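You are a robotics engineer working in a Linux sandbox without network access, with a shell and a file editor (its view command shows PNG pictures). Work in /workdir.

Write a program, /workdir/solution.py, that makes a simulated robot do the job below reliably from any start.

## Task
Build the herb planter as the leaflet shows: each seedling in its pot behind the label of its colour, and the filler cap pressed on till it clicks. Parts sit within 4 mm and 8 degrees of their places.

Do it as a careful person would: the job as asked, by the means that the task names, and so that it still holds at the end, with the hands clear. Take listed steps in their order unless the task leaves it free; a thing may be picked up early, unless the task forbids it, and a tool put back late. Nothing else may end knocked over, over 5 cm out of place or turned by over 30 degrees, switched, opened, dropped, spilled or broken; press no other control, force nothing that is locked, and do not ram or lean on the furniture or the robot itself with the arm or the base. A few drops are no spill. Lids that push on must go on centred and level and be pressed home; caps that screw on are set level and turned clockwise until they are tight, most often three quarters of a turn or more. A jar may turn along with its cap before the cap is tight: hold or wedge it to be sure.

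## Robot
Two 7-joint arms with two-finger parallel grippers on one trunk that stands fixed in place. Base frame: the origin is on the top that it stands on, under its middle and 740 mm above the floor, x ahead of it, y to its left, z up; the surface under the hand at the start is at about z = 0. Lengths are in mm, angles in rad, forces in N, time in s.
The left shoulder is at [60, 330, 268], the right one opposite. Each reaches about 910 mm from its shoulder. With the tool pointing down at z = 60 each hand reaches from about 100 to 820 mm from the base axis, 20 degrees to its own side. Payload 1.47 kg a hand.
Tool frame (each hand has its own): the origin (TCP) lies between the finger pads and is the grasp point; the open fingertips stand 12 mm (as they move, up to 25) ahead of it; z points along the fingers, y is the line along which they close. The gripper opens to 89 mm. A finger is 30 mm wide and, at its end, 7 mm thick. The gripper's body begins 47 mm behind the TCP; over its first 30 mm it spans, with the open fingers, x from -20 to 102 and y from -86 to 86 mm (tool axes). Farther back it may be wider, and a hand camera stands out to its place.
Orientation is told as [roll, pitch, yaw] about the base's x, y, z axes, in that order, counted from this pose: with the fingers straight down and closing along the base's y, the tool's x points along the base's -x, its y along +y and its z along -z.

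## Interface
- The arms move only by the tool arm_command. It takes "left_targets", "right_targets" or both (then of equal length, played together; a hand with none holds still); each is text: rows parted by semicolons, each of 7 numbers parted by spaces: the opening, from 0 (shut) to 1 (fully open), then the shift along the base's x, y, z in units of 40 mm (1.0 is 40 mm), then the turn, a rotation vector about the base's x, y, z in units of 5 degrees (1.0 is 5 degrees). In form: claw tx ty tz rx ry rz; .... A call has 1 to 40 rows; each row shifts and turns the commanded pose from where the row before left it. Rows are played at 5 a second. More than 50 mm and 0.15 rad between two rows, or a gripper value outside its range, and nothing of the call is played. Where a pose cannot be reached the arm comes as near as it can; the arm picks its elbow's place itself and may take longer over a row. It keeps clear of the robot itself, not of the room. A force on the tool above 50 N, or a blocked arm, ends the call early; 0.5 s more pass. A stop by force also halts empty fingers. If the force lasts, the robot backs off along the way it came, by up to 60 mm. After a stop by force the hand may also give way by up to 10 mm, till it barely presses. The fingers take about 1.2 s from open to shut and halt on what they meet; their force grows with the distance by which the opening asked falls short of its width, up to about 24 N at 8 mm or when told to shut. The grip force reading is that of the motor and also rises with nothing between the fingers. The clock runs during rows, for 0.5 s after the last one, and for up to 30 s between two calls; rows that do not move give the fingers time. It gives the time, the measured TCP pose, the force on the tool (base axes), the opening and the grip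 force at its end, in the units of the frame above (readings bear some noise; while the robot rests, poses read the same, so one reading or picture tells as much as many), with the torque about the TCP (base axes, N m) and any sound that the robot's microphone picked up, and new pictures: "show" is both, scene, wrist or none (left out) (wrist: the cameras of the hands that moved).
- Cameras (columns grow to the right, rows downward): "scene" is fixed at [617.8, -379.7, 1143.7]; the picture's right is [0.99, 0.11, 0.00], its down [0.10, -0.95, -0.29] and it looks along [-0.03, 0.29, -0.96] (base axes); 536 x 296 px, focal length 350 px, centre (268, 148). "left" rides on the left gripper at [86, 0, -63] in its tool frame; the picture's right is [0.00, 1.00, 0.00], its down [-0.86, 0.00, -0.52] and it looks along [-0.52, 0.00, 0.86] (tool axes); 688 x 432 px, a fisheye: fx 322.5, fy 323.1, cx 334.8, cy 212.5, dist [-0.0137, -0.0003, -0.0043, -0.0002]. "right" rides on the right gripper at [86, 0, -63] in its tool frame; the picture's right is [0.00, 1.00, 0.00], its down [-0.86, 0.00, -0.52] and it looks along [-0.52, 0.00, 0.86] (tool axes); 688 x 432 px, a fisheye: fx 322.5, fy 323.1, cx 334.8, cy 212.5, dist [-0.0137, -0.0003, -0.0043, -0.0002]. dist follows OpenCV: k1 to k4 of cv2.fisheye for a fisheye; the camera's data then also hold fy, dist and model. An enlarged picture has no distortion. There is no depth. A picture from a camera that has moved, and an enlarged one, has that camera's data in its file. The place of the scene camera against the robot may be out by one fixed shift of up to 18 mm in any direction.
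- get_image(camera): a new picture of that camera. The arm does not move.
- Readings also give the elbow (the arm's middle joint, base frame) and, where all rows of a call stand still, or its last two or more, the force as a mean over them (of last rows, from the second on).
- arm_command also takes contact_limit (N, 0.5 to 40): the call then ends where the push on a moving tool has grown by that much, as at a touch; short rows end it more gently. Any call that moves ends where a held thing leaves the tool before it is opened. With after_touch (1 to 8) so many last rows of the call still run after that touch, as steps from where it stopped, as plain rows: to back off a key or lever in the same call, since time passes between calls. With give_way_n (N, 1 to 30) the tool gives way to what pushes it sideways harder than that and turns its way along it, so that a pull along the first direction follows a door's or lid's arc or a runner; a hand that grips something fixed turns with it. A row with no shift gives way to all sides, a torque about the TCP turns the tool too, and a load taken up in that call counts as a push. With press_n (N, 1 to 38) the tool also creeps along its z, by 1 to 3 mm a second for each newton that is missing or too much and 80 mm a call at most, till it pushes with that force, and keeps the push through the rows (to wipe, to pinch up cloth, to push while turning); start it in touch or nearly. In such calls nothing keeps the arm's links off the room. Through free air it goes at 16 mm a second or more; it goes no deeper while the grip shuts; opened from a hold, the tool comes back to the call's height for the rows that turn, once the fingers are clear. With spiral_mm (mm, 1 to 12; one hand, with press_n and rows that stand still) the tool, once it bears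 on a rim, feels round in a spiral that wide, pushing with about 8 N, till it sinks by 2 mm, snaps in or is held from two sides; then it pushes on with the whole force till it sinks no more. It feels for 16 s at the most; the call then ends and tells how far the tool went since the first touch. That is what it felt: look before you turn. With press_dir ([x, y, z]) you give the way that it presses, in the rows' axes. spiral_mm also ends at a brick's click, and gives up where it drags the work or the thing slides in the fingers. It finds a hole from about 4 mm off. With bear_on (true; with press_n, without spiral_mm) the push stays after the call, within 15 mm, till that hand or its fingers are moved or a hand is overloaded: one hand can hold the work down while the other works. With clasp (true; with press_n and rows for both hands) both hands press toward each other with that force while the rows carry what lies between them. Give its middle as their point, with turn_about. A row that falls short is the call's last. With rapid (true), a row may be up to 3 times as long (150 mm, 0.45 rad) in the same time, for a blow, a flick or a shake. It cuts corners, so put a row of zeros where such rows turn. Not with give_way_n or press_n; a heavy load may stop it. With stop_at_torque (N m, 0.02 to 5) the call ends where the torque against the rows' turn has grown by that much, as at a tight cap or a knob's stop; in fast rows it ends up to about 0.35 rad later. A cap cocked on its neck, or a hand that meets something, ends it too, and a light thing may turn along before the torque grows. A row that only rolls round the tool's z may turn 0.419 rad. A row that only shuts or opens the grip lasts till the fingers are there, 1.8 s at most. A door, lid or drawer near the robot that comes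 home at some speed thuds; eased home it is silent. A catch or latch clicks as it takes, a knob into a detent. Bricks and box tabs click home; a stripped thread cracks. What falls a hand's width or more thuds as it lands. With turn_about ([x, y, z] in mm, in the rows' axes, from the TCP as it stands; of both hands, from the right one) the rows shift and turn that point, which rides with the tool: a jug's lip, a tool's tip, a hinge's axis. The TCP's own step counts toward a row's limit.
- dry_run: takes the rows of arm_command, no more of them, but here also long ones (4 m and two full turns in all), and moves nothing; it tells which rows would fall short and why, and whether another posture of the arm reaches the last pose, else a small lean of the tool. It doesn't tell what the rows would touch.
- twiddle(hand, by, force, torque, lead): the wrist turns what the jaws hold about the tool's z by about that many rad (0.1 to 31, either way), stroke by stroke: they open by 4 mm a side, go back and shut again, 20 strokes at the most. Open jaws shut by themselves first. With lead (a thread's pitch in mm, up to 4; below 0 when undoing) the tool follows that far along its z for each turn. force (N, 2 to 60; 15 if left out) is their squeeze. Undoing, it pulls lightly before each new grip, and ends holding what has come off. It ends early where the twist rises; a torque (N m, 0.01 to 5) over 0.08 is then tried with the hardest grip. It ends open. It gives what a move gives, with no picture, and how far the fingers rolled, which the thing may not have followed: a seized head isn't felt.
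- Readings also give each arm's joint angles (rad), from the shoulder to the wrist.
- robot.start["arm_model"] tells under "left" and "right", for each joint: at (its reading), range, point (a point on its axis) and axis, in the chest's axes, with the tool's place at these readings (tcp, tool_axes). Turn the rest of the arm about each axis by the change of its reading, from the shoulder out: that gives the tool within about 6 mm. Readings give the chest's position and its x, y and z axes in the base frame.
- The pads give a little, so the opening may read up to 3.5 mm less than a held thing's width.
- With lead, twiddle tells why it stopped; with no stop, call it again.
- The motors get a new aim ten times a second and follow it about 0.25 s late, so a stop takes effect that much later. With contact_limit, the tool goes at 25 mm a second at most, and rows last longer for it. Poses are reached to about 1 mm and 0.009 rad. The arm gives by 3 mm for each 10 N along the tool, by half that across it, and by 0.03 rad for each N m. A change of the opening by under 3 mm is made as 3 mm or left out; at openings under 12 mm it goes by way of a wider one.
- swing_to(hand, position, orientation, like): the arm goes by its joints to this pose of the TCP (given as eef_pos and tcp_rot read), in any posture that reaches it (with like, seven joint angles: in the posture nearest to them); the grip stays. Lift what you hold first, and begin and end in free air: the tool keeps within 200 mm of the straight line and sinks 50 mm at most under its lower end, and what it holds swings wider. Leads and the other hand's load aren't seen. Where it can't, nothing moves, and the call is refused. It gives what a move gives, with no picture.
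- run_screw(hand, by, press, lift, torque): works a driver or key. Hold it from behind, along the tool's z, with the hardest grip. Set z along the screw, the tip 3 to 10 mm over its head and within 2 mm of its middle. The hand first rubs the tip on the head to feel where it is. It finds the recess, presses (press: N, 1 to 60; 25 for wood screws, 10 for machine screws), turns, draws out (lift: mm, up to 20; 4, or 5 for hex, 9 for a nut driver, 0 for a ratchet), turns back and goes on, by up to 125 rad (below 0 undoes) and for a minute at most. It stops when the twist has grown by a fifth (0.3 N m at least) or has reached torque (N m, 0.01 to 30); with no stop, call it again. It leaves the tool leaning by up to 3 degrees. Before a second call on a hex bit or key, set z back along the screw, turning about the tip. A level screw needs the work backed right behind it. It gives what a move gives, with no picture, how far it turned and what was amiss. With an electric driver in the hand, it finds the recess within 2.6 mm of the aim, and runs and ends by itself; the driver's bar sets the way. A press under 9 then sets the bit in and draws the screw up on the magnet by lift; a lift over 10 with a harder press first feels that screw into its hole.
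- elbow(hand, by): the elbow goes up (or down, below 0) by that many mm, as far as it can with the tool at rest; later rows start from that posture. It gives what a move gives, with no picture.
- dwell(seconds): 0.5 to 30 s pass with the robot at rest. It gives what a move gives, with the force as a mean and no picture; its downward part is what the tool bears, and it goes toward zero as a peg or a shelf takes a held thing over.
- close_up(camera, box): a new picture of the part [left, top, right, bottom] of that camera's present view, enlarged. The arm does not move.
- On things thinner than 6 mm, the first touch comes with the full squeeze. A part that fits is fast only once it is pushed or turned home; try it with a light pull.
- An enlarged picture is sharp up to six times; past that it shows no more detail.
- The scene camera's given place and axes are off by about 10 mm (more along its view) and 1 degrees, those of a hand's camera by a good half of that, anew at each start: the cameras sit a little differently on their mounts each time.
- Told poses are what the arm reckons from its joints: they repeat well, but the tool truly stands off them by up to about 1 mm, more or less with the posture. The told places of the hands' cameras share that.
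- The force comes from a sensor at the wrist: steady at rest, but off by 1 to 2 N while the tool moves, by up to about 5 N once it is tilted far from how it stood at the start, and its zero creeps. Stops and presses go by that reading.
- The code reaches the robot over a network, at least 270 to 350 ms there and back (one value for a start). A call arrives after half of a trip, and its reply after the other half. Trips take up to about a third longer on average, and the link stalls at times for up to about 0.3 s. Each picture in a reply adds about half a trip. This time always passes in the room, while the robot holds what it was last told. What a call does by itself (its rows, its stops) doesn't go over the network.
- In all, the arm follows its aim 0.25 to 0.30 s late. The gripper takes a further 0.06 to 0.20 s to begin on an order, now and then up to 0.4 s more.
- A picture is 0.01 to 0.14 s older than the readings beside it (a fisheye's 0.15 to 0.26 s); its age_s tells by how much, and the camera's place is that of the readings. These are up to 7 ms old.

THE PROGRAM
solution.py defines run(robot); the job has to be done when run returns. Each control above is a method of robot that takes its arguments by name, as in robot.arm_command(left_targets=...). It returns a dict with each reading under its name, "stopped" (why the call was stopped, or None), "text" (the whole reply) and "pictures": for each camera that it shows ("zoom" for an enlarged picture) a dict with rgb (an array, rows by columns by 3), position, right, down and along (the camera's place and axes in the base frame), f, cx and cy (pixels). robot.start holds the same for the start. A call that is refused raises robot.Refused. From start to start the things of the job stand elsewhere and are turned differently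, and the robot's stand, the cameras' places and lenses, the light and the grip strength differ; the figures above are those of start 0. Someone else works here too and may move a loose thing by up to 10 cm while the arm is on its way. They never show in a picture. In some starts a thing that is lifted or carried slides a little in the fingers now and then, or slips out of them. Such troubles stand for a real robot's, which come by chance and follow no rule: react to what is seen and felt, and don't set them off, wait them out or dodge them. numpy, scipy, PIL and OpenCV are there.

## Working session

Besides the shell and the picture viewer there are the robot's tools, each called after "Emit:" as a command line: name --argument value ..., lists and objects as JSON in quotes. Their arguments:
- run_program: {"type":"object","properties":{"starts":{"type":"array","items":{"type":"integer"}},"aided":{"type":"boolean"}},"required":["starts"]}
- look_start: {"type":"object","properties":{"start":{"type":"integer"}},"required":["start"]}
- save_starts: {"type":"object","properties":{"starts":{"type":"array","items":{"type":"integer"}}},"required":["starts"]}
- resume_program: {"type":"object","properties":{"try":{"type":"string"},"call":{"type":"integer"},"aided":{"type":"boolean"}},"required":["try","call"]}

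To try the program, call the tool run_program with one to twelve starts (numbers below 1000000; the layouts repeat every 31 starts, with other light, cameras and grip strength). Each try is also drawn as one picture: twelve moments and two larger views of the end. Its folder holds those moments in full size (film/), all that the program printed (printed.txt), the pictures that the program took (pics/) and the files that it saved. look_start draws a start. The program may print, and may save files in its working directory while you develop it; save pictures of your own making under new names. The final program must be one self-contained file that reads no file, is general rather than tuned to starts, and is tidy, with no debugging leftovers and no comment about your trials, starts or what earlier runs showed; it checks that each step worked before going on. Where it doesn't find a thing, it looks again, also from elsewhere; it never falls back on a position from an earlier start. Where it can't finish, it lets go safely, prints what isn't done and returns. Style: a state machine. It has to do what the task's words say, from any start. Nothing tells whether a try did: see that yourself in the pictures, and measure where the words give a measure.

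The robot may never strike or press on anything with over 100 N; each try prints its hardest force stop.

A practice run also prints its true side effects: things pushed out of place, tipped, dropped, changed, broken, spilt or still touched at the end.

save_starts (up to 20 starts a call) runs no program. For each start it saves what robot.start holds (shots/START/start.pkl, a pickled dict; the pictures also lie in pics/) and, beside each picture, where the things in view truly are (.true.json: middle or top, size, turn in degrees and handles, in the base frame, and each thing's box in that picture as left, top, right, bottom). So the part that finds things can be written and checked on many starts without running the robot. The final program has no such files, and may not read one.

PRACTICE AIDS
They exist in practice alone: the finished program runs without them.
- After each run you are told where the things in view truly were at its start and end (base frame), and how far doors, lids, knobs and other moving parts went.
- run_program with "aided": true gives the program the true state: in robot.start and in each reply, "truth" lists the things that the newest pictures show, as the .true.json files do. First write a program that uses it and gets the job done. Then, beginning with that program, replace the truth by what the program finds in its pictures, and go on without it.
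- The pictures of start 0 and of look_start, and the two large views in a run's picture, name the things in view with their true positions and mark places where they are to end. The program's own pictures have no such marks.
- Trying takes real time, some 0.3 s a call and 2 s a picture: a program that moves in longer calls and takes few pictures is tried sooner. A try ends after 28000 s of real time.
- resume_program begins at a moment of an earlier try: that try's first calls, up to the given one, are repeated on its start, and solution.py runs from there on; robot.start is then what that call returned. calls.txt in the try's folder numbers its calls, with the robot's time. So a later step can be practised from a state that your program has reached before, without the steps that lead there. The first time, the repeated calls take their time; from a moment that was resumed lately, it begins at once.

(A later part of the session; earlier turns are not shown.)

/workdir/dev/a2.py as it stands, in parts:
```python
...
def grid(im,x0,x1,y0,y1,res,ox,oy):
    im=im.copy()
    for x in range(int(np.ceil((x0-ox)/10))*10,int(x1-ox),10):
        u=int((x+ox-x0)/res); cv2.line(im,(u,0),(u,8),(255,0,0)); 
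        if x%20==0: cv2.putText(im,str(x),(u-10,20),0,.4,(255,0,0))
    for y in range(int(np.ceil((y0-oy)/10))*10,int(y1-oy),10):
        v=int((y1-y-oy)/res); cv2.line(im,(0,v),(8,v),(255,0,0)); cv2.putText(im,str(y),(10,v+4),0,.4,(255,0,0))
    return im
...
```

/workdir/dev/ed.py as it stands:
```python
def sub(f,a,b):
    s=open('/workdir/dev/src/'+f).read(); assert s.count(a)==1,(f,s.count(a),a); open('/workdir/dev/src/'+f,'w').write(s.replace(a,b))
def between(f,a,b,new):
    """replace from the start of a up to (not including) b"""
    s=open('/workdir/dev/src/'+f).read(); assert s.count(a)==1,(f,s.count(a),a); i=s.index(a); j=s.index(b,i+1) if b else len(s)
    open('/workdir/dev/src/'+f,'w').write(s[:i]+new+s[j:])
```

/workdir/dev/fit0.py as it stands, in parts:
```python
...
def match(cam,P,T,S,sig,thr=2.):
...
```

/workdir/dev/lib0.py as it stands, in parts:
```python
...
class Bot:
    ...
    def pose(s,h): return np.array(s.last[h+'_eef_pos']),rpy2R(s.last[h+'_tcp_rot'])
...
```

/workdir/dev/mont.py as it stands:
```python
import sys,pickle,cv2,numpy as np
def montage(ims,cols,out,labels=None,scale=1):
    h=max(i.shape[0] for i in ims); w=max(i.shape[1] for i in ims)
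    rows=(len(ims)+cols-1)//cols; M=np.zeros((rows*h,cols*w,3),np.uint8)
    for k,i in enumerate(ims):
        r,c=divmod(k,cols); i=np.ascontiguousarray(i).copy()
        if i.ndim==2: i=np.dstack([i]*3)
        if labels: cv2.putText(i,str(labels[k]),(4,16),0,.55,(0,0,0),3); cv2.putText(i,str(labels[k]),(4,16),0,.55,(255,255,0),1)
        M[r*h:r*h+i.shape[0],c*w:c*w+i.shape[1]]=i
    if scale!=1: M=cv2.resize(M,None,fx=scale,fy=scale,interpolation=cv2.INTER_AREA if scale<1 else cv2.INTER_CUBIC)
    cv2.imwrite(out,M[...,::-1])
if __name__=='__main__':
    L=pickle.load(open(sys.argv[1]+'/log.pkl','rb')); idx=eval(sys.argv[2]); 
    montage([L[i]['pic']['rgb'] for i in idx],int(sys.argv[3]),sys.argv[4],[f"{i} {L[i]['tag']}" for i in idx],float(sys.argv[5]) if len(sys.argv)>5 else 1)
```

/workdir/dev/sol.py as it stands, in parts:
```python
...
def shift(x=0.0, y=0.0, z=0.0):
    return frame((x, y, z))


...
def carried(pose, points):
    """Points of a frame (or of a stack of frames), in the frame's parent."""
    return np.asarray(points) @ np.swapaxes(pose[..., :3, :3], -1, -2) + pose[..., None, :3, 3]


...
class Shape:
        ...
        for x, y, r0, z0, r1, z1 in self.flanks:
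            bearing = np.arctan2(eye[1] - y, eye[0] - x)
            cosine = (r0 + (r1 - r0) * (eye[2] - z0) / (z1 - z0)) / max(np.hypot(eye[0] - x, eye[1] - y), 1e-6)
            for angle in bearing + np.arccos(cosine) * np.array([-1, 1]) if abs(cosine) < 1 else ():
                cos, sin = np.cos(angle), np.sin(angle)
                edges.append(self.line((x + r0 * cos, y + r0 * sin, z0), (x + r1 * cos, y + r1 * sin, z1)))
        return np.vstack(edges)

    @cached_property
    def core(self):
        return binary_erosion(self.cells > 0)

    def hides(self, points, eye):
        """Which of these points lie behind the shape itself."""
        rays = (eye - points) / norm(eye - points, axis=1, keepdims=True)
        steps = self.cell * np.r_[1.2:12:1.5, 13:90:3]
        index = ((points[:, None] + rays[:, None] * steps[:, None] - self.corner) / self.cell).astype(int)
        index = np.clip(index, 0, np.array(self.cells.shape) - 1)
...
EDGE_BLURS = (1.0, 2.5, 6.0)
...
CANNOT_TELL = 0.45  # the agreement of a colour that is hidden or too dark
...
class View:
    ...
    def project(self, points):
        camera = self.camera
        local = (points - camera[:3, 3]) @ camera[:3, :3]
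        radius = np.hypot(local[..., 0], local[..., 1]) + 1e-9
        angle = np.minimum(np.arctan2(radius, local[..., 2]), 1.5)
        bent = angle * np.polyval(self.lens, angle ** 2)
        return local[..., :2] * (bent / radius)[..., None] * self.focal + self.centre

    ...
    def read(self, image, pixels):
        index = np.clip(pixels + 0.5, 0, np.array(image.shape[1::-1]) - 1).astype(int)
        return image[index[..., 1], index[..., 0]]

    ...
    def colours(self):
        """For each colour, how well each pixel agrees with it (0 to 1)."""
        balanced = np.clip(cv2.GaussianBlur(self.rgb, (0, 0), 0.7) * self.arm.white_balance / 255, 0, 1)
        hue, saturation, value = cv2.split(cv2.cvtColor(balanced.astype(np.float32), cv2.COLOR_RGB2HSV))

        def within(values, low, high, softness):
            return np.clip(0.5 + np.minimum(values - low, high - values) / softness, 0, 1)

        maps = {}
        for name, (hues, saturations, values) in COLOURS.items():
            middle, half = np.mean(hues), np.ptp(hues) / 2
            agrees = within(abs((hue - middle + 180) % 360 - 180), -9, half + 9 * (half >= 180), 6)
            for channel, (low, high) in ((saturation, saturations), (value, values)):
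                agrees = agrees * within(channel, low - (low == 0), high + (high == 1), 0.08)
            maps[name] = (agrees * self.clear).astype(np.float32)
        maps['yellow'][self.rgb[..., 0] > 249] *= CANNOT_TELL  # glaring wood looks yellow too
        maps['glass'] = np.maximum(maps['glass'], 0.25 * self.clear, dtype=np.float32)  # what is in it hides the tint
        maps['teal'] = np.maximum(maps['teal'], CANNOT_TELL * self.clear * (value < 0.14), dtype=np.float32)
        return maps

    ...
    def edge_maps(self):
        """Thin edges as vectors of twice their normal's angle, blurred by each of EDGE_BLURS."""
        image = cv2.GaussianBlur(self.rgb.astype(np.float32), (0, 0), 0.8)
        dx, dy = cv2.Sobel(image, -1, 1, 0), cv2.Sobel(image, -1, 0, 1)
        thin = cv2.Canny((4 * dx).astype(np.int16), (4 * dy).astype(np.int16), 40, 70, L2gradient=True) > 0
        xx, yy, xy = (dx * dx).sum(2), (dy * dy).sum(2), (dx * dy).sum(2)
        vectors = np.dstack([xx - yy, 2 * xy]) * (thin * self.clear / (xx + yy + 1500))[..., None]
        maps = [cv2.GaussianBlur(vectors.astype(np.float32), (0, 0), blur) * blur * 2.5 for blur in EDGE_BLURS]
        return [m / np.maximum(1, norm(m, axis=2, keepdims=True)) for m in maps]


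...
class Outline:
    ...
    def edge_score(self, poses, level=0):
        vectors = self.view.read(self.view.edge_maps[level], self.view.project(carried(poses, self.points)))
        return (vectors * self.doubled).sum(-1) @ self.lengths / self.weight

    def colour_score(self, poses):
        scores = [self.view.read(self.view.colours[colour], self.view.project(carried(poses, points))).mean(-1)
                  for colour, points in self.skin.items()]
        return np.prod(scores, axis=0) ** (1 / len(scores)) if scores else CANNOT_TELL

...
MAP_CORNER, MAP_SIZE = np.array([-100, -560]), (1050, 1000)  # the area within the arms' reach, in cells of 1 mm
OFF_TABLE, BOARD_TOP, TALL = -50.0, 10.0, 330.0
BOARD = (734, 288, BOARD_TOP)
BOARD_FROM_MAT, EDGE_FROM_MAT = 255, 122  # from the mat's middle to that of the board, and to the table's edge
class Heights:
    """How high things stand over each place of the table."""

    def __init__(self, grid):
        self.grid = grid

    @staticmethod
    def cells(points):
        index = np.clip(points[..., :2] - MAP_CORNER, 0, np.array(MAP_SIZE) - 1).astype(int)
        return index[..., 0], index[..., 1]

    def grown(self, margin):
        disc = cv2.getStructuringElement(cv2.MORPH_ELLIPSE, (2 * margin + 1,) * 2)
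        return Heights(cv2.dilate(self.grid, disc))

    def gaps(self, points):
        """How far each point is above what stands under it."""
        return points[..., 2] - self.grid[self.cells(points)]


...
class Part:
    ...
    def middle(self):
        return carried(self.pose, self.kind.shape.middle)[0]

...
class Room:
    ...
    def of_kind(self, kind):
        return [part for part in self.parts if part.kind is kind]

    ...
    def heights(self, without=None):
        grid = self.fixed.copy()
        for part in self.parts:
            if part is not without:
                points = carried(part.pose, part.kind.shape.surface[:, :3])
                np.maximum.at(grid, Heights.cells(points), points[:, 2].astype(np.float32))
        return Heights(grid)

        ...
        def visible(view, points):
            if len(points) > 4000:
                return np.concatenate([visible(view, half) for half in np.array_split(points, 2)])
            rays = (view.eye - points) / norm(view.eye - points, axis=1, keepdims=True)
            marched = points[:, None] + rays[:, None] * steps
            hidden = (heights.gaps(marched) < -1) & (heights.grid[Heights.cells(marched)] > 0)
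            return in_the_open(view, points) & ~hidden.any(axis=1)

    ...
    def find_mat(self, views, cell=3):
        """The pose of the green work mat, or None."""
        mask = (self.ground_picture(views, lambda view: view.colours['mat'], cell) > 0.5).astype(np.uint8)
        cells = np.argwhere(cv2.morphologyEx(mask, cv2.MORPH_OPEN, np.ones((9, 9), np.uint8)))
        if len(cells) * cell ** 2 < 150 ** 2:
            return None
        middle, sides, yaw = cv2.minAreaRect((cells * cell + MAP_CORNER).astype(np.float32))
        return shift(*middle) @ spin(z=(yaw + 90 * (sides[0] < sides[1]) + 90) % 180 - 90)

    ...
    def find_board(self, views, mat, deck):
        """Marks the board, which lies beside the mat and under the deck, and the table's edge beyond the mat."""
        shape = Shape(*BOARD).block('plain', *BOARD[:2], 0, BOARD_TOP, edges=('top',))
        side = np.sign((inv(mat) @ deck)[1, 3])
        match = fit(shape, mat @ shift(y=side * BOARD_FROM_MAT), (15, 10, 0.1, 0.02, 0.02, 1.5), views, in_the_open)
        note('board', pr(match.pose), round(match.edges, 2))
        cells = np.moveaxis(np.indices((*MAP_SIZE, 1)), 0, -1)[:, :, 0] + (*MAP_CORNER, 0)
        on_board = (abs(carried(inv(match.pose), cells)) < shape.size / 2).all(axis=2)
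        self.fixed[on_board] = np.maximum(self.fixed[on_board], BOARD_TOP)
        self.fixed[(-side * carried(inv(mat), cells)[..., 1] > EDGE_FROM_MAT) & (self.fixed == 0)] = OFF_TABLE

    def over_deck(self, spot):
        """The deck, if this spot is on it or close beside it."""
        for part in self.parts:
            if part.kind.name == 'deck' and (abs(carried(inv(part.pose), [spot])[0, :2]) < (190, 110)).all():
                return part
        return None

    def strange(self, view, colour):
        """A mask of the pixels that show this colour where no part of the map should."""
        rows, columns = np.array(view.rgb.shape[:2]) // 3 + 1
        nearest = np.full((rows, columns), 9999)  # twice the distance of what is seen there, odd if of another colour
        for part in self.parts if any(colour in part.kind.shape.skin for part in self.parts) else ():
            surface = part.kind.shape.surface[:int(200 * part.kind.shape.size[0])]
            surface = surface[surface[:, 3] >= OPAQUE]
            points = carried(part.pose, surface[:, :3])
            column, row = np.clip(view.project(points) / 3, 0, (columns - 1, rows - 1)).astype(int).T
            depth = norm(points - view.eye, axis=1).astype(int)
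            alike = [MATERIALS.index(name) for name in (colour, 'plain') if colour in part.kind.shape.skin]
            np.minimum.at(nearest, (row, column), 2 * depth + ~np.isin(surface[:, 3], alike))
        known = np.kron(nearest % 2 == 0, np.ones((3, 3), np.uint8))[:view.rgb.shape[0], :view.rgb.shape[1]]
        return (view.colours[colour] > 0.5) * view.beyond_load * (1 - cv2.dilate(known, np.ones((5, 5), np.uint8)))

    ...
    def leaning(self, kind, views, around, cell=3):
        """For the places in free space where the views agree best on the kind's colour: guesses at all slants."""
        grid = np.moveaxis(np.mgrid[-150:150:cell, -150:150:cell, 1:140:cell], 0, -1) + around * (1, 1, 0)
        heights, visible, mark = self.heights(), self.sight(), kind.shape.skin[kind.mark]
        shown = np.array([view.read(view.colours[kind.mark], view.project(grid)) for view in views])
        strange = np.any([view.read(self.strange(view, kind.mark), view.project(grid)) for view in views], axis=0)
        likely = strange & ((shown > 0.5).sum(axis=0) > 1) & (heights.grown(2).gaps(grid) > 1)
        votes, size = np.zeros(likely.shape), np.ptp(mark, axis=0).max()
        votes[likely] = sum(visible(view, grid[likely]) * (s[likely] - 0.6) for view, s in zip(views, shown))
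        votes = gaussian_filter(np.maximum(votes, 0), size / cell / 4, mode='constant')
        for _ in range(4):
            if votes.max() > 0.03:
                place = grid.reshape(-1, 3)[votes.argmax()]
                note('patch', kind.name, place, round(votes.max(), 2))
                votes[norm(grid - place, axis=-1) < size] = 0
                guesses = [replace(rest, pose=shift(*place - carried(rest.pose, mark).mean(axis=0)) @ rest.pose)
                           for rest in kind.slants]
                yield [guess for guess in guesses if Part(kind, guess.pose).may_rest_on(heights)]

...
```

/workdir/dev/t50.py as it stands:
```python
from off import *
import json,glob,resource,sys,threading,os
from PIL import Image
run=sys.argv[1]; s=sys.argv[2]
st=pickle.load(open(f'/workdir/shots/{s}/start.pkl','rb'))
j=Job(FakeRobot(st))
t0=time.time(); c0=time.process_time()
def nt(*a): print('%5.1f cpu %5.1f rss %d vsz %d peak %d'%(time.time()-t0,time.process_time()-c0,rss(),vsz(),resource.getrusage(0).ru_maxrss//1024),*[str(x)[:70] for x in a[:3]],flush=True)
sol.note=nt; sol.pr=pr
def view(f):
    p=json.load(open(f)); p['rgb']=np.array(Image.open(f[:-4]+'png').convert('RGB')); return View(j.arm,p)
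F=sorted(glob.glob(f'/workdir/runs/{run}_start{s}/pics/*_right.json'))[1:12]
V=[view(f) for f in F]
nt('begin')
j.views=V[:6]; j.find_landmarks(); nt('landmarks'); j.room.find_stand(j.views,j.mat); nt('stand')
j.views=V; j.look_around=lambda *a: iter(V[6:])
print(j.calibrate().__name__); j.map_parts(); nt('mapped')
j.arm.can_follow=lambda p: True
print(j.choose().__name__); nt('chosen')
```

```bash
cd /workdir/dev; cat > /tmp/e.py <<'E'
from ed import *
v='40_view.py'; r='50_room.py'
sub(v,'"""For each colour, how well each pixel agrees with it (0 to 1)."""','"""For each colour, how well each pixel agrees with it, in percent."""')
between(v,"            maps[name] = (agrees * self.clear)","    @cached_property\n    def edge_maps",'''            if name == 'yellow':  # glaring wood looks yellow too
                agrees[self.rgb[..., 0] > 249] *= CANNOT_TELL
            elif name == 'glass':  # what is in it hides the tint
                agrees = np.maximum(agrees, 0.25)
            elif name == 'teal':
                agrees = np.maximum(agrees, CANNOT_TELL * (value < 0.14))
            maps[name] = np.rint(100 * agrees).astype(np.uint8) * self.clear
        return maps

''')
sub(v,'''"""Thin edges as vectors of twice their normal's angle, blurred by each of EDGE_BLURS."""''','''"""Thin edges as vectors of twice their normal's angle, in percent, blurred by each of EDGE_BLURS."""''')
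sub(v,"return [m / np.maximum(1, norm(m, axis=2, keepdims=True)) for m in maps]","return [np.rint(100 * m / np.maximum(1, norm(m, axis=2, keepdims=True))).astype(np.int8) for m in maps]")
sub(v,"return (vectors * self.doubled).sum(-1) @ self.lengths / self.weight","return (vectors * self.doubled).sum(-1) @ self.lengths / self.weight / 100")
sub(v,"return np.prod(scores, axis=0) ** (1 / len(scores)) if scores else CANNOT_TELL","return np.prod(scores, axis=0) ** (1 / len(scores)) / 100 if scores else CANNOT_TELL")
sub(r,"view.colours['mat'], cell) > 0.5)","view.colours['mat'], cell) > 50)")
sub(r,"return (view.colours[colour] > 0.5) *","return (view.colours[colour] > 50) *")
between(r,"        shown = np.array([view.read(view.colours[kind.mark]","        votes = gaussian_filter(",'''        shown, strange = [], False
        for view in views:
            layers = np.dstack([view.colours[kind.mark], self.strange(view, kind.mark)])
            seen = np.array([view.read(layers, view.project(plane)) for plane in grid])
            shown, strange = shown + [seen[..., 0]], strange | (seen[..., 1] > 0)
        likely = strange & ((np.array(shown) > 50).sum(axis=0) > 1) & (heights.grown(2).gaps(grid) > 1)
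        votes, size = np.zeros(likely.shape), np.ptp(mark, axis=0).max()
        votes[likely] = sum(visible(view, grid[likely]) * (s[likely] / 100 - 0.6) for view, s in zip(views, shown))
''')
between(r,"        cells = np.moveaxis(np.indices((*MAP_SIZE, 1))","    def over_deck(",'''        beyond = mat @ shift(y=-side * (EDGE_FROM_MAT + 1000))
        self.fixed[Heights.rectangle(match.pose, *BOARD[:2]) & (self.fixed < BOARD_TOP)] = BOARD_TOP
        self.fixed[Heights.rectangle(beyond, 2000, 2000) & (self.fixed == 0)] = OFF_TABLE

''')
sub(r,"    def grown(self, margin):",'''    @staticmethod
    def rectangle(pose, length, width):
        """A mask of the cells that lie in a rectangle round this pose."""
        corners = carried(pose, np.array([(1, 1, 0), (-1, 1, 0), (-1, -1, 0), (1, -1, 0)]) * (length, width, 0) / 2)
        outline = np.rint(corners[:, 1::-1] - MAP_CORNER[::-1]).astype(np.int32)
        return cv2.fillConvexPoly(np.zeros(MAP_SIZE, np.uint8), outline, 1) > 0

    def grown(self, margin):''')
E
cp sol.py /tmp/sol_old.py; PYTHONPATH=. python3 /tmp/e.py && ./mk.sh && cat >> t50.py <<'E'
print([(p.kind.name,p.middle.round(1).tolist(),round(float(p.score),2)) for p in j.room.parts])
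print([(h,int((j.room.fixed==h).sum())) for h in np.unique(j.room.fixed)])
k=j.kinds['cloche']; p=j.room.of_kind(k)[0]; j.room.parts.remove(p)
for g in j.room.leaning(k,V[3:6],p.middle): nt('g',len(g))
E
python3 t50.py 033 49 | tail -22; cp sol.py /tmp/sol_new.py; cp /tmp/sol_old.py sol.py; python3 t50.py 033 49 | tail -9; ./mk.sh
```

```text
 16.5 cpu  18.0 rss 259 vsz 707 peak 259 search cap 1
 17.2 cpu  18.8 rss 259 vsz 707 peak 259 search green seedling 1
 18.0 cpu  19.8 rss 259 vsz 707 peak 259 search green label 1
 18.7 cpu  20.6 rss 263 vsz 711 peak 263 search purple seedling 1
 22.4 cpu  24.3 rss 267 vsz 715 peak 267 search purple label 1
 23.1 cpu  25.2 rss 271 vsz 719 peak 271 search yellow seedling 1
 24.2 cpu  26.4 rss 275 vsz 723 peak 275 search yellow label 1
 25.0 cpu  27.6 rss 301 vsz 749 peak 321 board (431.4 -24.9 0.1) r(-0.0 0.0 -0.1) 0.57
 25.0 cpu  27.6 rss 288 vsz 736 peak 321 mapped
 25.2 cpu  27.8 rss 293 vsz 741 peak 321 plan trough [431. -97.  35.]
approach
 25.2 cpu  27.8 rss 293 vsz 741 peak 321 chosen
[('deck', [430.8, 40.3, 32.2], 1.0), ('trough', [430.7, -96.9, 34.6], 0.72), ('pot', [226.0, 70.5, 30.2], 0.79), ('pot', [226.4, -119.4, 30.7], 0.78), ('pot', [215.9, -22.2, 22.1], 0.59), ('cloche', [113.0, 48.2, 49.6], 0.65), ('cloche', [117.7, -204.8, 43.4], 0.57), ('cloche', [79.8, 148.5, 45.9], 0.55), ('gauge', [765.9, 25.7, 47.2], 0.57), ('cap', [765.9, -74.7, 20.1], 0.76), ('green seedling', [620.9, -24.6, 44.7], 0.83), ('green label', [693.1, -119.8, 30.7], 0.54), ('purple seedling', [620.8, -119.7, 44.3], 0.88), ('purple label', [693.3, 70.4, 30.9], 0.5), ('yellow seedling', [621.0, 70.4, 44.4], 0.81), ('yellow label', [692.7, -25.0, 30.4], 0.55)]
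[(np.float32(-50.0), 164850), (np.float32(0.0), 533412), (np.float32(10.0), 211410), (np.float32(26.0), 1012), (np.float32(330.0), 139316)]
 25.4 cpu  28.1 rss 308 vsz 756 peak 321 patch cloche [113.04  48.15  82.  ]
 25.4 cpu  28.2 rss 322 vsz 770 peak 322 g 44
 25.4 cpu  28.2 rss 322 vsz 770 peak 322 patch cloche [119.04  45.15  94.  ]
 25.4 cpu  28.2 rss 322 vsz 770 peak 322 g 36
 25.4 cpu  28.2 rss 322 vsz 770 peak 322 patch cloche [107.04  45.15  70.  ]
 25.4 cpu  28.2 rss 322 vsz 770 peak 322 g 61
 25.4 cpu  28.2 rss 322 vsz 770 peak 322 patch cloche [104.04  57.15  76.  ]
 25.4 cpu  28.2 rss 322 vsz 770 peak 322 g 63
[(np.float32(-50.0), 163800), (np.float32(0.0), 535492), (np.float32(10.0), 210380), (np.float32(26.0), 1012), (np.float32(330.0), 139316)]
 26.7 cpu  28.7 rss 519 vsz 967 peak 539 patch cloche [113.1   48.14  82.  ]
 26.7 cpu  28.8 rss 519 vsz 967 peak 539 g 44
 26.7 cpu  28.8 rss 519 vsz 967 peak 539 patch cloche [119.1   45.14  94.  ]
 26.7 cpu  28.8 rss 519 vsz 967 peak 539 g 36
 26.7 cpu  28.8 rss 519 vsz 967 peak 539 patch cloche [107.1   45.14  70.  ]
 26.8 cpu  28.8 rss 519 vsz 967 peak 539 g 61
 26.8 cpu  28.8 rss 519 vsz 967 peak 539 patch cloche [104.1   57.14  76.  ]
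 26.8 cpu  28.8 rss 519 vsz 967 peak 539 g 63
```

Emit:
run_program --starts '[55,56,57,58,59,60,61,62,63]' --aided false

```text
start 55: the program ran to its end; ended at 816 s after 431 calls; force stops 0; side effects: none; picture: runs/035_start55/film.png
truly, at the start (base frame, mm): glazed trough middle [406.0, -166.0, 34.0], turned -58.0 degrees; planter deck middle [438.0, 50.0, 32.0], turned -1.0 degrees; clay herb pot middle [234.0, 84.0, 30.0], turned -1.0 degrees; sweet basil seedling middle [627.0, -19.0, 44.0], turned -1.0 degrees; sweet basil label middle [697.0, -115.0, 31.0], turned -1.0 degrees; herb cloche middle [144.0, 97.0, 50.0], turned 126.0 degrees; clay herb pot middle [232.0, -11.0, 30.0], turned -1.0 degrees; red perilla seedling middle [625.0, -114.0, 44.0], turned -1.0 degrees; red perilla label middle [701.0, 75.0, 31.0], turned -1.0 degrees; herb cloche middle [122.0, -8.0, 50.0], turned -1.0 degrees; clay herb pot middle [230.0, -106.0, 30.0], turned -1.0 degrees; golden marjoram seedling middle [629.0, 76.0, 44.0], turned -1.0 degrees; golden marjoram label middle [699.0, -20.0, 31.0], turned -1.0 degrees; herb cloche middle [120.0, -103.0, 50.0], turned -1.0 degrees; water gauge middle [773.0, 28.0, 48.0], turned -1.0 degrees; filler cap middle [782.0, -68.0, 20.0], turned 81.0 degrees
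truly, at the end (base frame, mm): glazed trough middle [425.0, -269.0, 25.0], turned 0.0 degrees; planter deck middle [424.0, -269.0, 52.0], turned 0.0 degrees; clay herb pot middle [400.0, -255.0, 42.0], turned 11.0 degrees; sweet basil seedling middle [329.0, -255.0, 60.0], turned -40.0 degrees; sweet basil label middle [329.0, -307.0, 69.0], turned 0.0 degrees; herb cloche middle [329.0, -254.0, 88.0], turned 127.0 degrees; clay herb pot middle [330.0, -255.0, 42.0], turned -9.0 degrees; red perilla seedling middle [400.0, -255.0, 60.0], turned -1.0 degrees; red perilla label middle [399.0, -307.0, 69.0], turned 0.0 degrees; herb cloche middle [401.0, -255.0, 88.0], turned -4.0 degrees; clay herb pot middle [468.0, -254.0, 42.0], turned 31.0 degrees; golden marjoram seedling middle [468.0, -254.0, 60.0], turned 2.0 degrees; golden marjoram label middle [470.0, -305.0, 69.0], turned 0.0 degrees; herb cloche middle [469.0, -254.0, 88.0], turned 0.0 degrees; water gauge middle [528.0, -243.0, 58.0], turned -17.0 degrees; filler cap middle [529.0, -287.0, 70.0], turned -85.0 degrees
The cap has slipped from the fingers.
Cannot go on: the cap did not click
Not done: the cap's click

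start 56: the program ran to its end; ended at 1051 s after 518 calls; force stops 0; side effects: none; picture: runs/035_start56/film.png
truly, at the start (base frame, mm): glazed trough middle [430.0, -96.0, 35.0], turned 0.0 degrees; planter deck middle [430.0, 41.0, 32.0], turned 0.0 degrees; clay herb pot middle [225.0, 71.0, 30.0], turned 0.0 degrees; sweet basil seedling middle [638.0, -27.0, 44.0], turned -7.0 degrees; sweet basil label middle [692.0, -119.0, 31.0], turned 0.0 degrees; herb cloche middle [125.0, 186.0, 30.0], turned 134.0 degrees; clay herb pot middle [225.0, -24.0, 30.0], turned 0.0 degrees; red perilla seedling middle [620.0, -119.0, 44.0], turned 0.0 degrees; red perilla label middle [692.0, 71.0, 31.0], turned 0.0 degrees; herb cloche middle [38.0, 139.0, 44.0], turned 176.0 degrees; clay herb pot middle [225.0, -119.0, 30.0], turned 0.0 degrees; golden marjoram seedling middle [620.0, 71.0, 44.0], turned 0.0 degrees; golden marjoram label middle [692.0, -24.0, 31.0], turned 0.0 degrees; herb cloche middle [158.0, -218.0, 40.0], turned -20.0 degrees; water gauge middle [765.0, 26.0, 48.0], turned 0.0 degrees; filler cap middle [751.0, -69.0, 20.0], turned 71.0 degrees
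truly, at the end (base frame, mm): glazed trough middle [436.0, -279.0, 25.0], turned 0.0 degrees; planter deck middle [437.0, -279.0, 52.0], turned 0.0 degrees; clay herb pot middle [342.0, -265.0, 42.0], turned 0.0 degrees; sweet basil seedling middle [342.0, -265.0, 60.0], turned 41.0 degrees; sweet basil label middle [342.0, -318.0, 69.0], turned 0.0 degrees; herb cloche middle [482.0, -265.0, 88.0], turned -56.0 degrees; clay herb pot middle [412.0, -266.0, 42.0], turned 0.0 degrees; red perilla seedling middle [412.0, -266.0, 60.0], turned -1.0 degrees; red perilla label middle [413.0, -317.0, 69.0], turned 0.0 degrees; herb cloche middle [342.0, -265.0, 88.0], turned 127.0 degrees; clay herb pot middle [482.0, -265.0, 42.0], turned 1.0 degrees; golden marjoram seedling middle [482.0, -263.0, 60.0], turned 0.0 degrees; golden marjoram label middle [482.0, -315.0, 69.0], turned 0.0 degrees; herb cloche middle [413.0, -266.0, 88.0], turned -20.0 degrees; water gauge middle [541.0, -252.0, 58.0], turned 0.0 degrees; filler cap middle [541.0, -300.0, 62.0], turned 72.0 degrees
The green seedling is set down for a new grip.
The green seedling does not sit as it should.
The herb planter is built.

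start 57: the program ran to its end; ended at 739 s after 402 calls; force stops 0; side effects: none; picture: runs/035_start57/film.png
truly, at the start (base frame, mm): glazed trough middle [379.0, -173.0, 34.0], turned -98.0 degrees; planter deck middle [430.0, 41.0, 32.0], turned 0.0 degrees; clay herb pot middle [225.0, 71.0, 30.0], turned 0.0 degrees; sweet basil seedling middle [620.0, -24.0, 44.0], turned 0.0 degrees; sweet basil label middle [692.0, -119.0, 31.0], turned 0.0 degrees; herb cloche middle [130.0, 151.0, 45.0], turned 171.0 degrees; clay herb pot middle [225.0, -24.0, 30.0], turned 0.0 degrees; red perilla seedling middle [620.0, -119.0, 44.0], turned 0.0 degrees; red perilla label middle [692.0, 71.0, 31.0], turned 0.0 degrees; herb cloche middle [126.0, 44.0, 50.0], turned -1.0 degrees; clay herb pot middle [225.0, -119.0, 30.0], turned 0.0 degrees; golden marjoram seedling middle [620.0, 71.0, 44.0], turned 0.0 degrees; golden marjoram label middle [692.0, -24.0, 31.0], turned 0.0 degrees; herb cloche middle [115.0, -119.0, 50.0], turned 0.0 degrees; water gauge middle [765.0, 26.0, 48.0], turned 0.0 degrees; filler cap middle [765.0, -74.0, 20.0], turned 0.0 degrees
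truly, at the end (base frame, mm): glazed trough middle [434.0, -279.0, 25.0], turned 179.0 degrees; planter deck middle [434.0, -280.0, 52.0], turned -1.0 degrees; clay herb pot middle [340.0, -264.0, 42.0], turned -1.0 degrees; sweet basil seedling middle [341.0, -264.0, 60.0], turned -4.0 degrees; sweet basil label middle [339.0, -315.0, 69.0], turned -1.0 degrees; herb cloche middle [411.0, -266.0, 88.0], turned 171.0 degrees; clay herb pot middle [410.0, -265.0, 42.0], turned -1.0 degrees; red perilla seedling middle [411.0, -264.0, 60.0], turned 0.0 degrees; red perilla label middle [409.0, -316.0, 69.0], turned -1.0 degrees; herb cloche middle [339.0, -264.0, 88.0], turned -1.0 degrees; clay herb pot middle [480.0, -267.0, 42.0], turned -1.0 degrees; golden marjoram seedling middle [479.0, -268.0, 60.0], turned -1.0 degrees; golden marjoram label middle [478.0, -317.0, 69.0], turned -1.0 degrees; herb cloche middle [480.0, -268.0, 88.0], turned -1.0 degrees; water gauge middle [539.0, -256.0, 58.0], turned 3.0 degrees; filler cap middle [538.0, -304.0, 62.0], turned -15.0 degrees
The herb planter is built.

start 58: the program ran to its end; ended at 783 s after 420 calls; force stops 0; side effects: none; picture: runs/035_start58/film.png
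truly, at the start (base frame, mm): glazed trough middle [416.0, -207.0, 32.0], turned 105.0 degrees; planter deck middle [430.0, 41.0, 32.0], turned 0.0 degrees; clay herb pot middle [225.0, 71.0, 30.0], turned 0.0 degrees; sweet basil seedling middle [608.0, -22.0, 44.0], turned 66.0 degrees; sweet basil label middle [692.0, -119.0, 31.0], turned 0.0 degrees; herb cloche middle [109.0, 56.0, 50.0], turned -130.0 degrees; clay herb pot middle [225.0, -24.0, 30.0], turned 0.0 degrees; red perilla seedling middle [620.0, -119.0, 44.0], turned 0.0 degrees; red perilla label middle [692.0, 71.0, 31.0], turned 0.0 degrees; herb cloche middle [158.0, 149.0, 40.0], turned -30.0 degrees; clay herb pot middle [225.0, -119.0, 30.0], turned 0.0 degrees; golden marjoram seedling middle [601.0, 71.0, 44.0], turned 69.0 degrees; golden marjoram label middle [692.0, -24.0, 31.0], turned 0.0 degrees; herb cloche middle [167.0, -200.0, 40.0], turned 100.0 degrees; water gauge middle [765.0, 26.0, 48.0], turned 0.0 degrees; filler cap middle [765.0, -74.0, 20.0], turned 0.0 degrees
truly, at the end (base frame, mm): glazed trough middle [431.0, -276.0, 25.0], turned 180.0 degrees; planter deck middle [431.0, -276.0, 52.0], turned 0.0 degrees; clay herb pot middle [337.0, -262.0, 42.0], turned 0.0 degrees; sweet basil seedling middle [337.0, -262.0, 60.0], turned 101.0 degrees; sweet basil label middle [336.0, -314.0, 69.0], turned 0.0 degrees; herb cloche middle [407.0, -263.0, 88.0], turned -131.0 degrees; clay herb pot middle [407.0, -263.0, 42.0], turned -2.0 degrees; red perilla seedling middle [408.0, -264.0, 60.0], turned -2.0 degrees; red perilla label middle [406.0, -312.0, 69.0], turned 0.0 degrees; herb cloche middle [338.0, -263.0, 88.0], turned -30.0 degrees; clay herb pot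 middle [477.0, -262.0, 42.0], turned 0.0 degrees; golden marjoram seedling middle [476.0, -262.0, 60.0], turned 67.0 degrees; golden marjoram label middle [477.0, -314.0, 69.0], turned 0.0 degrees; herb cloche middle [477.0, -262.0, 88.0], turned 101.0 degrees; water gauge middle [535.0, -251.0, 58.0], turned 1.0 degrees; filler cap middle [535.0, -298.0, 62.0], turned -45.0 degrees
The green seedling has slipped from the fingers.
The herb planter is built.

start 59: the program ran to its end; ended at 747 s after 406 calls; force stops 0; side effects: none; picture: runs/035_start59/film.png
truly, at the start (base frame, mm): glazed trough middle [430.0, -96.0, 35.0], turned 0.0 degrees; planter deck middle [430.0, 41.0, 32.0], turned 0.0 degrees; clay herb pot middle [225.0, 71.0, 30.0], turned 0.0 degrees; sweet basil seedling middle [610.0, -33.0, 44.0], turned 20.0 degrees; sweet basil label middle [692.0, -119.0, 31.0], turned 0.0 degrees; herb cloche middle [124.0, 103.0, 50.0], turned 32.0 degrees; clay herb pot middle [225.0, -24.0, 30.0], turned 0.0 degrees; red perilla seedling middle [620.0, -119.0, 44.0], turned 0.0 degrees; red perilla label middle [692.0, 71.0, 31.0], turned 0.0 degrees; herb cloche middle [115.0, -24.0, 50.0], turned 0.0 degrees; clay herb pot middle [225.0, -119.0, 30.0], turned 0.0 degrees; golden marjoram seedling middle [620.0, 71.0, 44.0], turned 0.0 degrees; golden marjoram label middle [692.0, -24.0, 31.0], turned 0.0 degrees; herb cloche middle [83.0, -213.0, 40.0], turned 67.0 degrees; water gauge middle [765.0, 26.0, 48.0], turned 0.0 degrees; filler cap middle [765.0, -74.0, 20.0], turned 0.0 degrees
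truly, at the end (base frame, mm): glazed trough middle [429.0, -285.0, 25.0], turned 0.0 degrees; planter deck middle [430.0, -285.0, 52.0], turned 0.0 degrees; clay herb pot middle [335.0, -271.0, 42.0], turned 6.0 degrees; sweet basil seedling middle [337.0, -271.0, 60.0], turned 20.0 degrees; sweet basil label middle [336.0, -323.0, 69.0], turned 0.0 degrees; herb cloche middle [335.0, -271.0, 88.0], turned 32.0 degrees; clay herb pot middle [405.0, -271.0, 42.0], turned -4.0 degrees; red perilla seedling middle [404.0, -272.0, 60.0], turned -6.0 degrees; red perilla label middle [406.0, -323.0, 69.0], turned 0.0 degrees; herb cloche middle [406.0, -272.0, 88.0], turned 0.0 degrees; clay herb pot middle [475.0, -271.0, 42.0], turned 1.0 degrees; golden marjoram seedling middle [475.0, -272.0, 60.0], turned 1.0 degrees; golden marjoram label middle [475.0, -323.0, 69.0], turned 0.0 degrees; herb cloche middle [476.0, -271.0, 88.0], turned 67.0 degrees; water gauge middle [534.0, -258.0, 58.0], turned 1.0 degrees; filler cap middle [534.0, -306.0, 62.0], turned -45.0 degrees
The herb planter is built.

start 60: the program ran to its end; ended at 1051 s after 557 calls; force stops 0; side effects: none; picture: runs/035_start60/film.png
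truly, at the start (base frame, mm): glazed trough middle [430.0, -96.0, 35.0], turned 0.0 degrees; planter deck middle [430.0, 41.0, 32.0], turned 0.0 degrees; clay herb pot middle [225.0, 71.0, 30.0], turned 0.0 degrees; sweet basil seedling middle [620.0, -24.0, 44.0], turned 0.0 degrees; sweet basil label middle [692.0, -119.0, 31.0], turned 0.0 degrees; herb cloche middle [196.0, 154.0, 45.0], turned 88.0 degrees; clay herb pot middle [225.0, -24.0, 30.0], turned 0.0 degrees; red perilla seedling middle [620.0, -119.0, 44.0], turned 0.0 degrees; red perilla label middle [692.0, 71.0, 31.0], turned 0.0 degrees; herb cloche middle [103.0, 73.0, 50.0], turned 82.0 degrees; clay herb pot middle [225.0, -119.0, 30.0], turned 0.0 degrees; golden marjoram seedling middle [620.0, 71.0, 44.0], turned 0.0 degrees; golden marjoram label middle [692.0, -24.0, 31.0], turned 0.0 degrees; herb cloche middle [119.0, -211.0, 40.0], turned -53.0 degrees; water gauge middle [765.0, 26.0, 48.0], turned 0.0 degrees; filler cap middle [765.0, -74.0, 20.0], turned 0.0 degrees
truly, at the end (base frame, mm): glazed trough middle [426.0, -281.0, 25.0], turned 0.0 degrees; planter deck middle [425.0, -280.0, 52.0], turned 0.0 degrees; clay herb pot middle [402.0, -266.0, 56.0], turned 9.0 degrees; sweet basil seedling middle [329.0, -269.0, 60.0], turned 33.0 degrees; sweet basil label middle [692.0, -119.0, 31.0], turned 0.0 degrees; herb cloche middle [196.0, 154.0, 45.0], turned 87.0 degrees; clay herb pot middle [329.0, -268.0, 42.0], turned -28.0 degrees; red perilla seedling middle [442.0, -317.0, 64.0], turned 4.0 degrees; red perilla label middle [692.0, 71.0, 31.0], turned 0.0 degrees; herb cloche middle [103.0, 73.0, 50.0], turned 82.0 degrees; clay herb pot middle [471.0, -267.0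, 42.0], turned -36.0 degrees; golden marjoram seedling middle [620.0, 71.0, 44.0], turned 0.0 degrees; golden marjoram label middle [692.0, -24.0, 31.0], turned 0.0 degrees; herb cloche middle [119.0, -211.0, 40.0], turned -53.0 degrees; water gauge middle [765.0, 26.0, 48.0], turned 0.0 degrees; filler cap middle [765.0, -74.0, 20.0], turned 0.0 degrees
The green seedling is set down for a new grip.
The green seedling does not sit as it should.
The purple seedling has slipped from the fingers.
The purple seedling does not sit as it should.
The purple seedling has slipped from the fingers.
The purple seedling does not sit as it should.
The purple seedling has slipped from the fingers.
The purple seedling does not sit as it should.
The purple seedling has slipped from the fingers.
The purple seedling does not sit as it should.
The purple seedling has slipped from the fingers.
The purple seedling does not sit as it should.
The purple seedling is set down for a new grip.
The purple seedling does not sit as it should.
The purple seedling is set down for a new grip.
The purple seedling is set down for a new grip.
The purple seedling has slipped from the fingers.
The purple seedling does not sit as it should.
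Cannot go on: the purple seedling will not go into its place
Not done: purple seedling, yellow seedling, cloche, cloche, cloche, green label, purple label, yellow label, gauge, cap, the cap's click

start 61: the program ran to its end; ended at 800 s after 422 calls; force stops 0; side effects: none; picture: runs/035_start61/film.png
truly, at the start (base frame, mm): glazed trough middle [430.0, -96.0, 35.0], turned 0.0 degrees; planter deck middle [430.0, 41.0, 32.0], turned 0.0 degrees; clay herb pot middle [225.0, 71.0, 30.0], turned 0.0 degrees; sweet basil seedling middle [620.0, -24.0, 44.0], turned 0.0 degrees; sweet basil label middle [692.0, -119.0, 31.0], turned 0.0 degrees; herb cloche middle [96.0, 187.0, 28.0], turned -163.0 degrees; clay herb pot middle [225.0, -24.0, 30.0], turned 0.0 degrees; red perilla seedling middle [620.0, -119.0, 44.0], turned 0.0 degrees; red perilla label middle [692.0, 71.0, 31.0], turned 0.0 degrees; herb cloche middle [115.0, -24.0, 50.0], turned 0.0 degrees; clay herb pot middle [225.0, -119.0, 30.0], turned 0.0 degrees; golden marjoram seedling middle [620.0, 71.0, 44.0], turned 0.0 degrees; golden marjoram label middle [692.0, -24.0, 31.0], turned 0.0 degrees; herb cloche middle [115.0, -119.0, 50.0], turned 0.0 degrees; water gauge middle [765.0, 26.0, 48.0], turned 0.0 degrees; filler cap middle [783.0, -73.0, 20.0], turned 44.0 degrees
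truly, at the end (base frame, mm): glazed trough middle [425.0, -280.0, 25.0], turned 0.0 degrees; planter deck middle [425.0, -280.0, 52.0], turned 0.0 degrees; clay herb pot middle [330.0, -265.0, 42.0], turned 0.0 degrees; sweet basil seedling middle [331.0, -265.0, 60.0], turned 2.0 degrees; sweet basil label middle [330.0, -318.0, 69.0], turned 0.0 degrees; herb cloche middle [472.0, -266.0, 88.0], turned -136.0 degrees; clay herb pot middle [400.0, -265.0, 42.0], turned 1.0 degrees; red perilla seedling middle [400.0, -266.0, 60.0], turned 2.0 degrees; red perilla label middle [401.0, -318.0, 69.0], turned 0.0 degrees; herb cloche middle [331.0, -266.0, 88.0], turned 0.0 degrees; clay herb pot middle [471.0, -266.0, 42.0], turned 0.0 degrees; golden marjoram seedling middle [471.0, -267.0, 60.0], turned 0.0 degrees; golden marjoram label middle [471.0, -317.0, 69.0], turned 0.0 degrees; herb cloche middle [400.0, -266.0, 88.0], turned 1.0 degrees; water gauge middle [530.0, -253.0, 58.0], turned 1.0 degrees; filler cap middle [530.0, -301.0, 62.0], turned 74.0 degrees
The herb planter is built.

start 62: the program ran to its end; ended at 798 s after 422 calls; force stops 0; side effects: none; picture: runs/035_start62/film.png
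truly, at the start (base frame, mm): glazed trough middle [418.0, -192.0, 33.0], turned 99.0 degrees; planter deck middle [430.0, 41.0, 32.0], turned 0.0 degrees; clay herb pot middle [225.0, 71.0, 30.0], turned 0.0 degrees; sweet basil seedling middle [620.0, -24.0, 44.0], turned 0.0 degrees; sweet basil label middle [692.0, -119.0, 31.0], turned 0.0 degrees; herb cloche middle [148.0, 98.0, 50.0], turned 40.0 degrees; clay herb pot middle [225.0, -24.0, 30.0], turned 0.0 degrees; red perilla seedling middle [620.0, -119.0, 44.0], turned 0.0 degrees; red perilla label middle [692.0, 71.0, 31.0], turned 0.0 degrees; herb cloche middle [115.0, -24.0, 50.0], turned 0.0 degrees; clay herb pot middle [225.0, -119.0, 30.0], turned 0.0 degrees; golden marjoram seedling middle [620.0, 71.0, 44.0], turned 0.0 degrees; golden marjoram label middle [692.0, -24.0, 31.0], turned 0.0 degrees; herb cloche middle [115.0, -119.0, 50.0], turned 0.0 degrees; water gauge middle [765.0, 26.0, 48.0], turned 0.0 degrees; filler cap middle [765.0, -74.0, 20.0], turned 0.0 degrees
truly, at the end (base frame, mm): glazed trough middle [433.0, -273.0, 25.0], turned 0.0 degrees; planter deck middle [434.0, -273.0, 52.0], turned 0.0 degrees; clay herb pot middle [409.0, -259.0, 42.0], turned 0.0 degrees; sweet basil seedling middle [341.0, -258.0, 60.0], turned 0.0 degrees; sweet basil label middle [339.0, -310.0, 69.0], turned 0.0 degrees; herb cloche middle [341.0, -259.0, 88.0], turned 40.0 degrees; clay herb pot middle [340.0, -259.0, 42.0], turned 0.0 degrees; red perilla seedling middle [410.0, -259.0, 60.0], turned 1.0 degrees; red perilla label middle [409.0, -311.0, 69.0], turned 0.0 degrees; herb cloche middle [410.0, -259.0, 88.0], turned 0.0 degrees; clay herb pot middle [480.0, -259.0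, 42.0], turned 0.0 degrees; golden marjoram seedling middle [480.0, -260.0, 60.0], turned 0.0 degrees; golden marjoram label middle [479.0, -309.0, 69.0], turned 0.0 degrees; herb cloche middle [481.0, -260.0, 88.0], turned -2.0 degrees; water gauge middle [538.0, -248.0, 58.0], turned 0.0 degrees; filler cap middle [538.0, -295.0, 62.0], turned -29.0 degrees
The herb planter is built.

start 63: the program ran to its end; ended at 758 s after 402 calls; force stops 0; side effects: none; picture: runs/035_start63/film.png
truly, at the start (base frame, mm): glazed trough middle [383.0, -182.0, 34.0], turned -110.0 degrees; planter deck middle [430.0, 41.0, 32.0], turned 0.0 degrees; clay herb pot middle [226.0, 85.0, 30.0], turned -40.0 degrees; sweet basil seedling middle [620.0, -24.0, 44.0], turned 0.0 degrees; sweet basil label middle [692.0, -119.0, 31.0], turned 0.0 degrees; herb cloche middle [101.0, 153.0, 45.0], turned -169.0 degrees; clay herb pot middle [225.0, -24.0, 30.0], turned 0.0 degrees; red perilla seedling middle [620.0, -119.0, 44.0], turned 0.0 degrees; red perilla label middle [692.0, 71.0, 31.0], turned 0.0 degrees; herb cloche middle [115.0, -24.0, 50.0], turned 0.0 degrees; clay herb pot middle [225.0, -119.0, 30.0], turned 0.0 degrees; golden marjoram seedling middle [620.0, 71.0, 44.0], turned 0.0 degrees; golden marjoram label middle [692.0, -24.0, 31.0], turned 0.0 degrees; herb cloche middle [115.0, -119.0, 50.0], turned 0.0 degrees; water gauge middle [765.0, 26.0, 48.0], turned 0.0 degrees; filler cap middle [765.0, -74.0, 20.0], turned 0.0 degrees
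truly, at the end (base frame, mm): glazed trough middle [427.0, -280.0, 25.0], turned -180.0 degrees; planter deck middle [428.0, -280.0, 52.0], turned 0.0 degrees; clay herb pot middle [332.0, -266.0, 42.0], turned -39.0 degrees; sweet basil seedling middle [332.0, -267.0, 60.0], turned -1.0 degrees; sweet basil label middle [334.0, -318.0, 69.0], turned 0.0 degrees; herb cloche middle [403.0, -266.0, 88.0], turned -163.0 degrees; clay herb pot middle [403.0, -267.0, 42.0], turned 5.0 degrees; red perilla seedling middle [404.0, -268.0, 60.0], turned 7.0 degrees; red perilla label middle [404.0, -318.0, 69.0], turned 0.0 degrees; herb cloche middle [332.0, -266.0, 88.0], turned 0.0 degrees; clay herb pot middle [474.0, -266.0, 42.0], turned 0.0 degrees; golden marjoram seedling middle [474.0, -266.0, 60.0], turned 1.0 degrees; golden marjoram label middle [474.0, -316.0, 69.0], turned 0.0 degrees; herb cloche middle [475.0, -266.0, 88.0], turned 0.0 degrees; water gauge middle [532.0, -254.0, 58.0], turned 1.0 degrees; filler cap middle [532.0, -302.0, 62.0], turned -45.0 degrees
The herb planter is built.
```

```bash
awk 'NR%12==0' /tmp/mon.log | cut -c1-110 | head -40; cd /workdir/runs; ls 035_start55/pics/*_right.png | tail -14 | tr '\n' ' '; tail -45 035_start55/calls.txt | tr '\n' ';'; cat ../dev/pm.py
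```

```text
035_start55/pics/421_right.png 035_start55/pics/425_right.png 035_start55/pics/427_right.png 035_start55/pics/430_right.png 035_start55/pics/435_right.png 035_start55/pics/438_right.png 035_start55/pics/441_right.png 035_start55/pics/445_right.png 035_start55/pics/447_right.png 035_start55/pics/451_right.png 035_start55/pics/454_right.png 035_start55/pics/456_right.png 035_start55/pics/458_right.png 035_start55/pics/467_right.png 387 732.8 s arm_command;388 733.1 s get_image;389 733.8 s dry_run;390 738.2 s arm_command;391 738.7 s get_image;392 739.4 s dry_run;393 745.8 s arm_command;394 746.2 s get_image;395 748.1 s dry_run;396 754.5 s arm_command;397 756.4 s arm_command;398 756.8 s get_image;399 759.1 s arm_command;400 759.4 s get_image;401 761.5 s arm_command;402 763.4 s arm_command;403 765.3 s arm_command;404 765.6 s get_image;405 767.7 s arm_command;406 768.0 s get_image;407 771.6 s arm_command;408 771.9 s get_image;409 773.8 s arm_command;410 774.1 s get_image;411 776.0 s arm_command;412 778.4 s arm_command;413 780.1 s arm_command;414 782.4 s arm_command;415 784.3 s arm_command;416 786.6 s arm_command;417 788.3 s arm_command;418 790.5 s arm_command;419 790.8 s get_image;420 793.2 s arm_command;421 796.5 s arm_command;422 798.6 s arm_command;423 800.4 s arm_command;424 802.4 s arm_command;425 804.3 s arm_command;426 806.3 s arm_command;427 808.2 s arm_command;428 810.0 s arm_command;429 811.9 s arm_command;430 814.1 s arm_command;431 816.1 s arm_command;import sys,numpy as np
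from PIL import Image
from mont import montage
d=f'/workdir/runs/{sys.argv[1]}/pics/'; idx=eval(sys.argv[2])
montage([np.array(Image.open(d+'%03d_right.png'%i).convert('RGB')) for i in idx],int(sys.argv[3]),'/tmp/m1.png',list(idx),float(sys.argv[4]) if len(sys.argv)>4 else 1)
```

View /workdir/runs/035_start55/film.png

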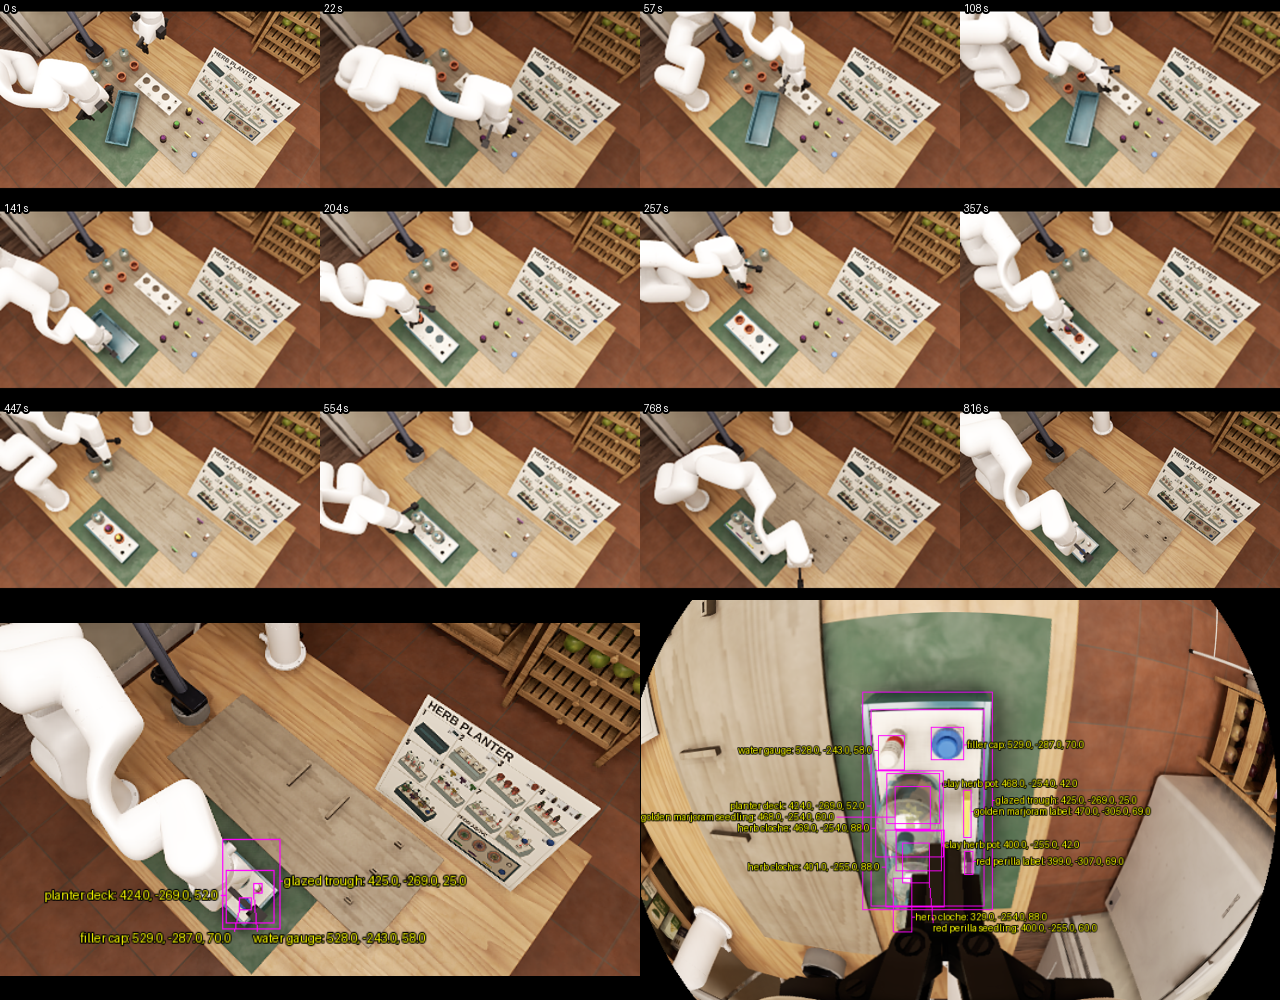

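```bash
cd /workdir/dev; python3 pm.py 035_start55 "[427,430,435,438,441,445,447,451,454,456,458,467]" 3 0.75; cat /tmp/mon.log | head -5; ps aux | grep mon.sh | head -2
```

```text
nohup: failed to run command 'setsid': No such file or directory
agent    24792  0.0  0.0   4320  2652 ?        S    02:43   0:00 grep mon.sh
```

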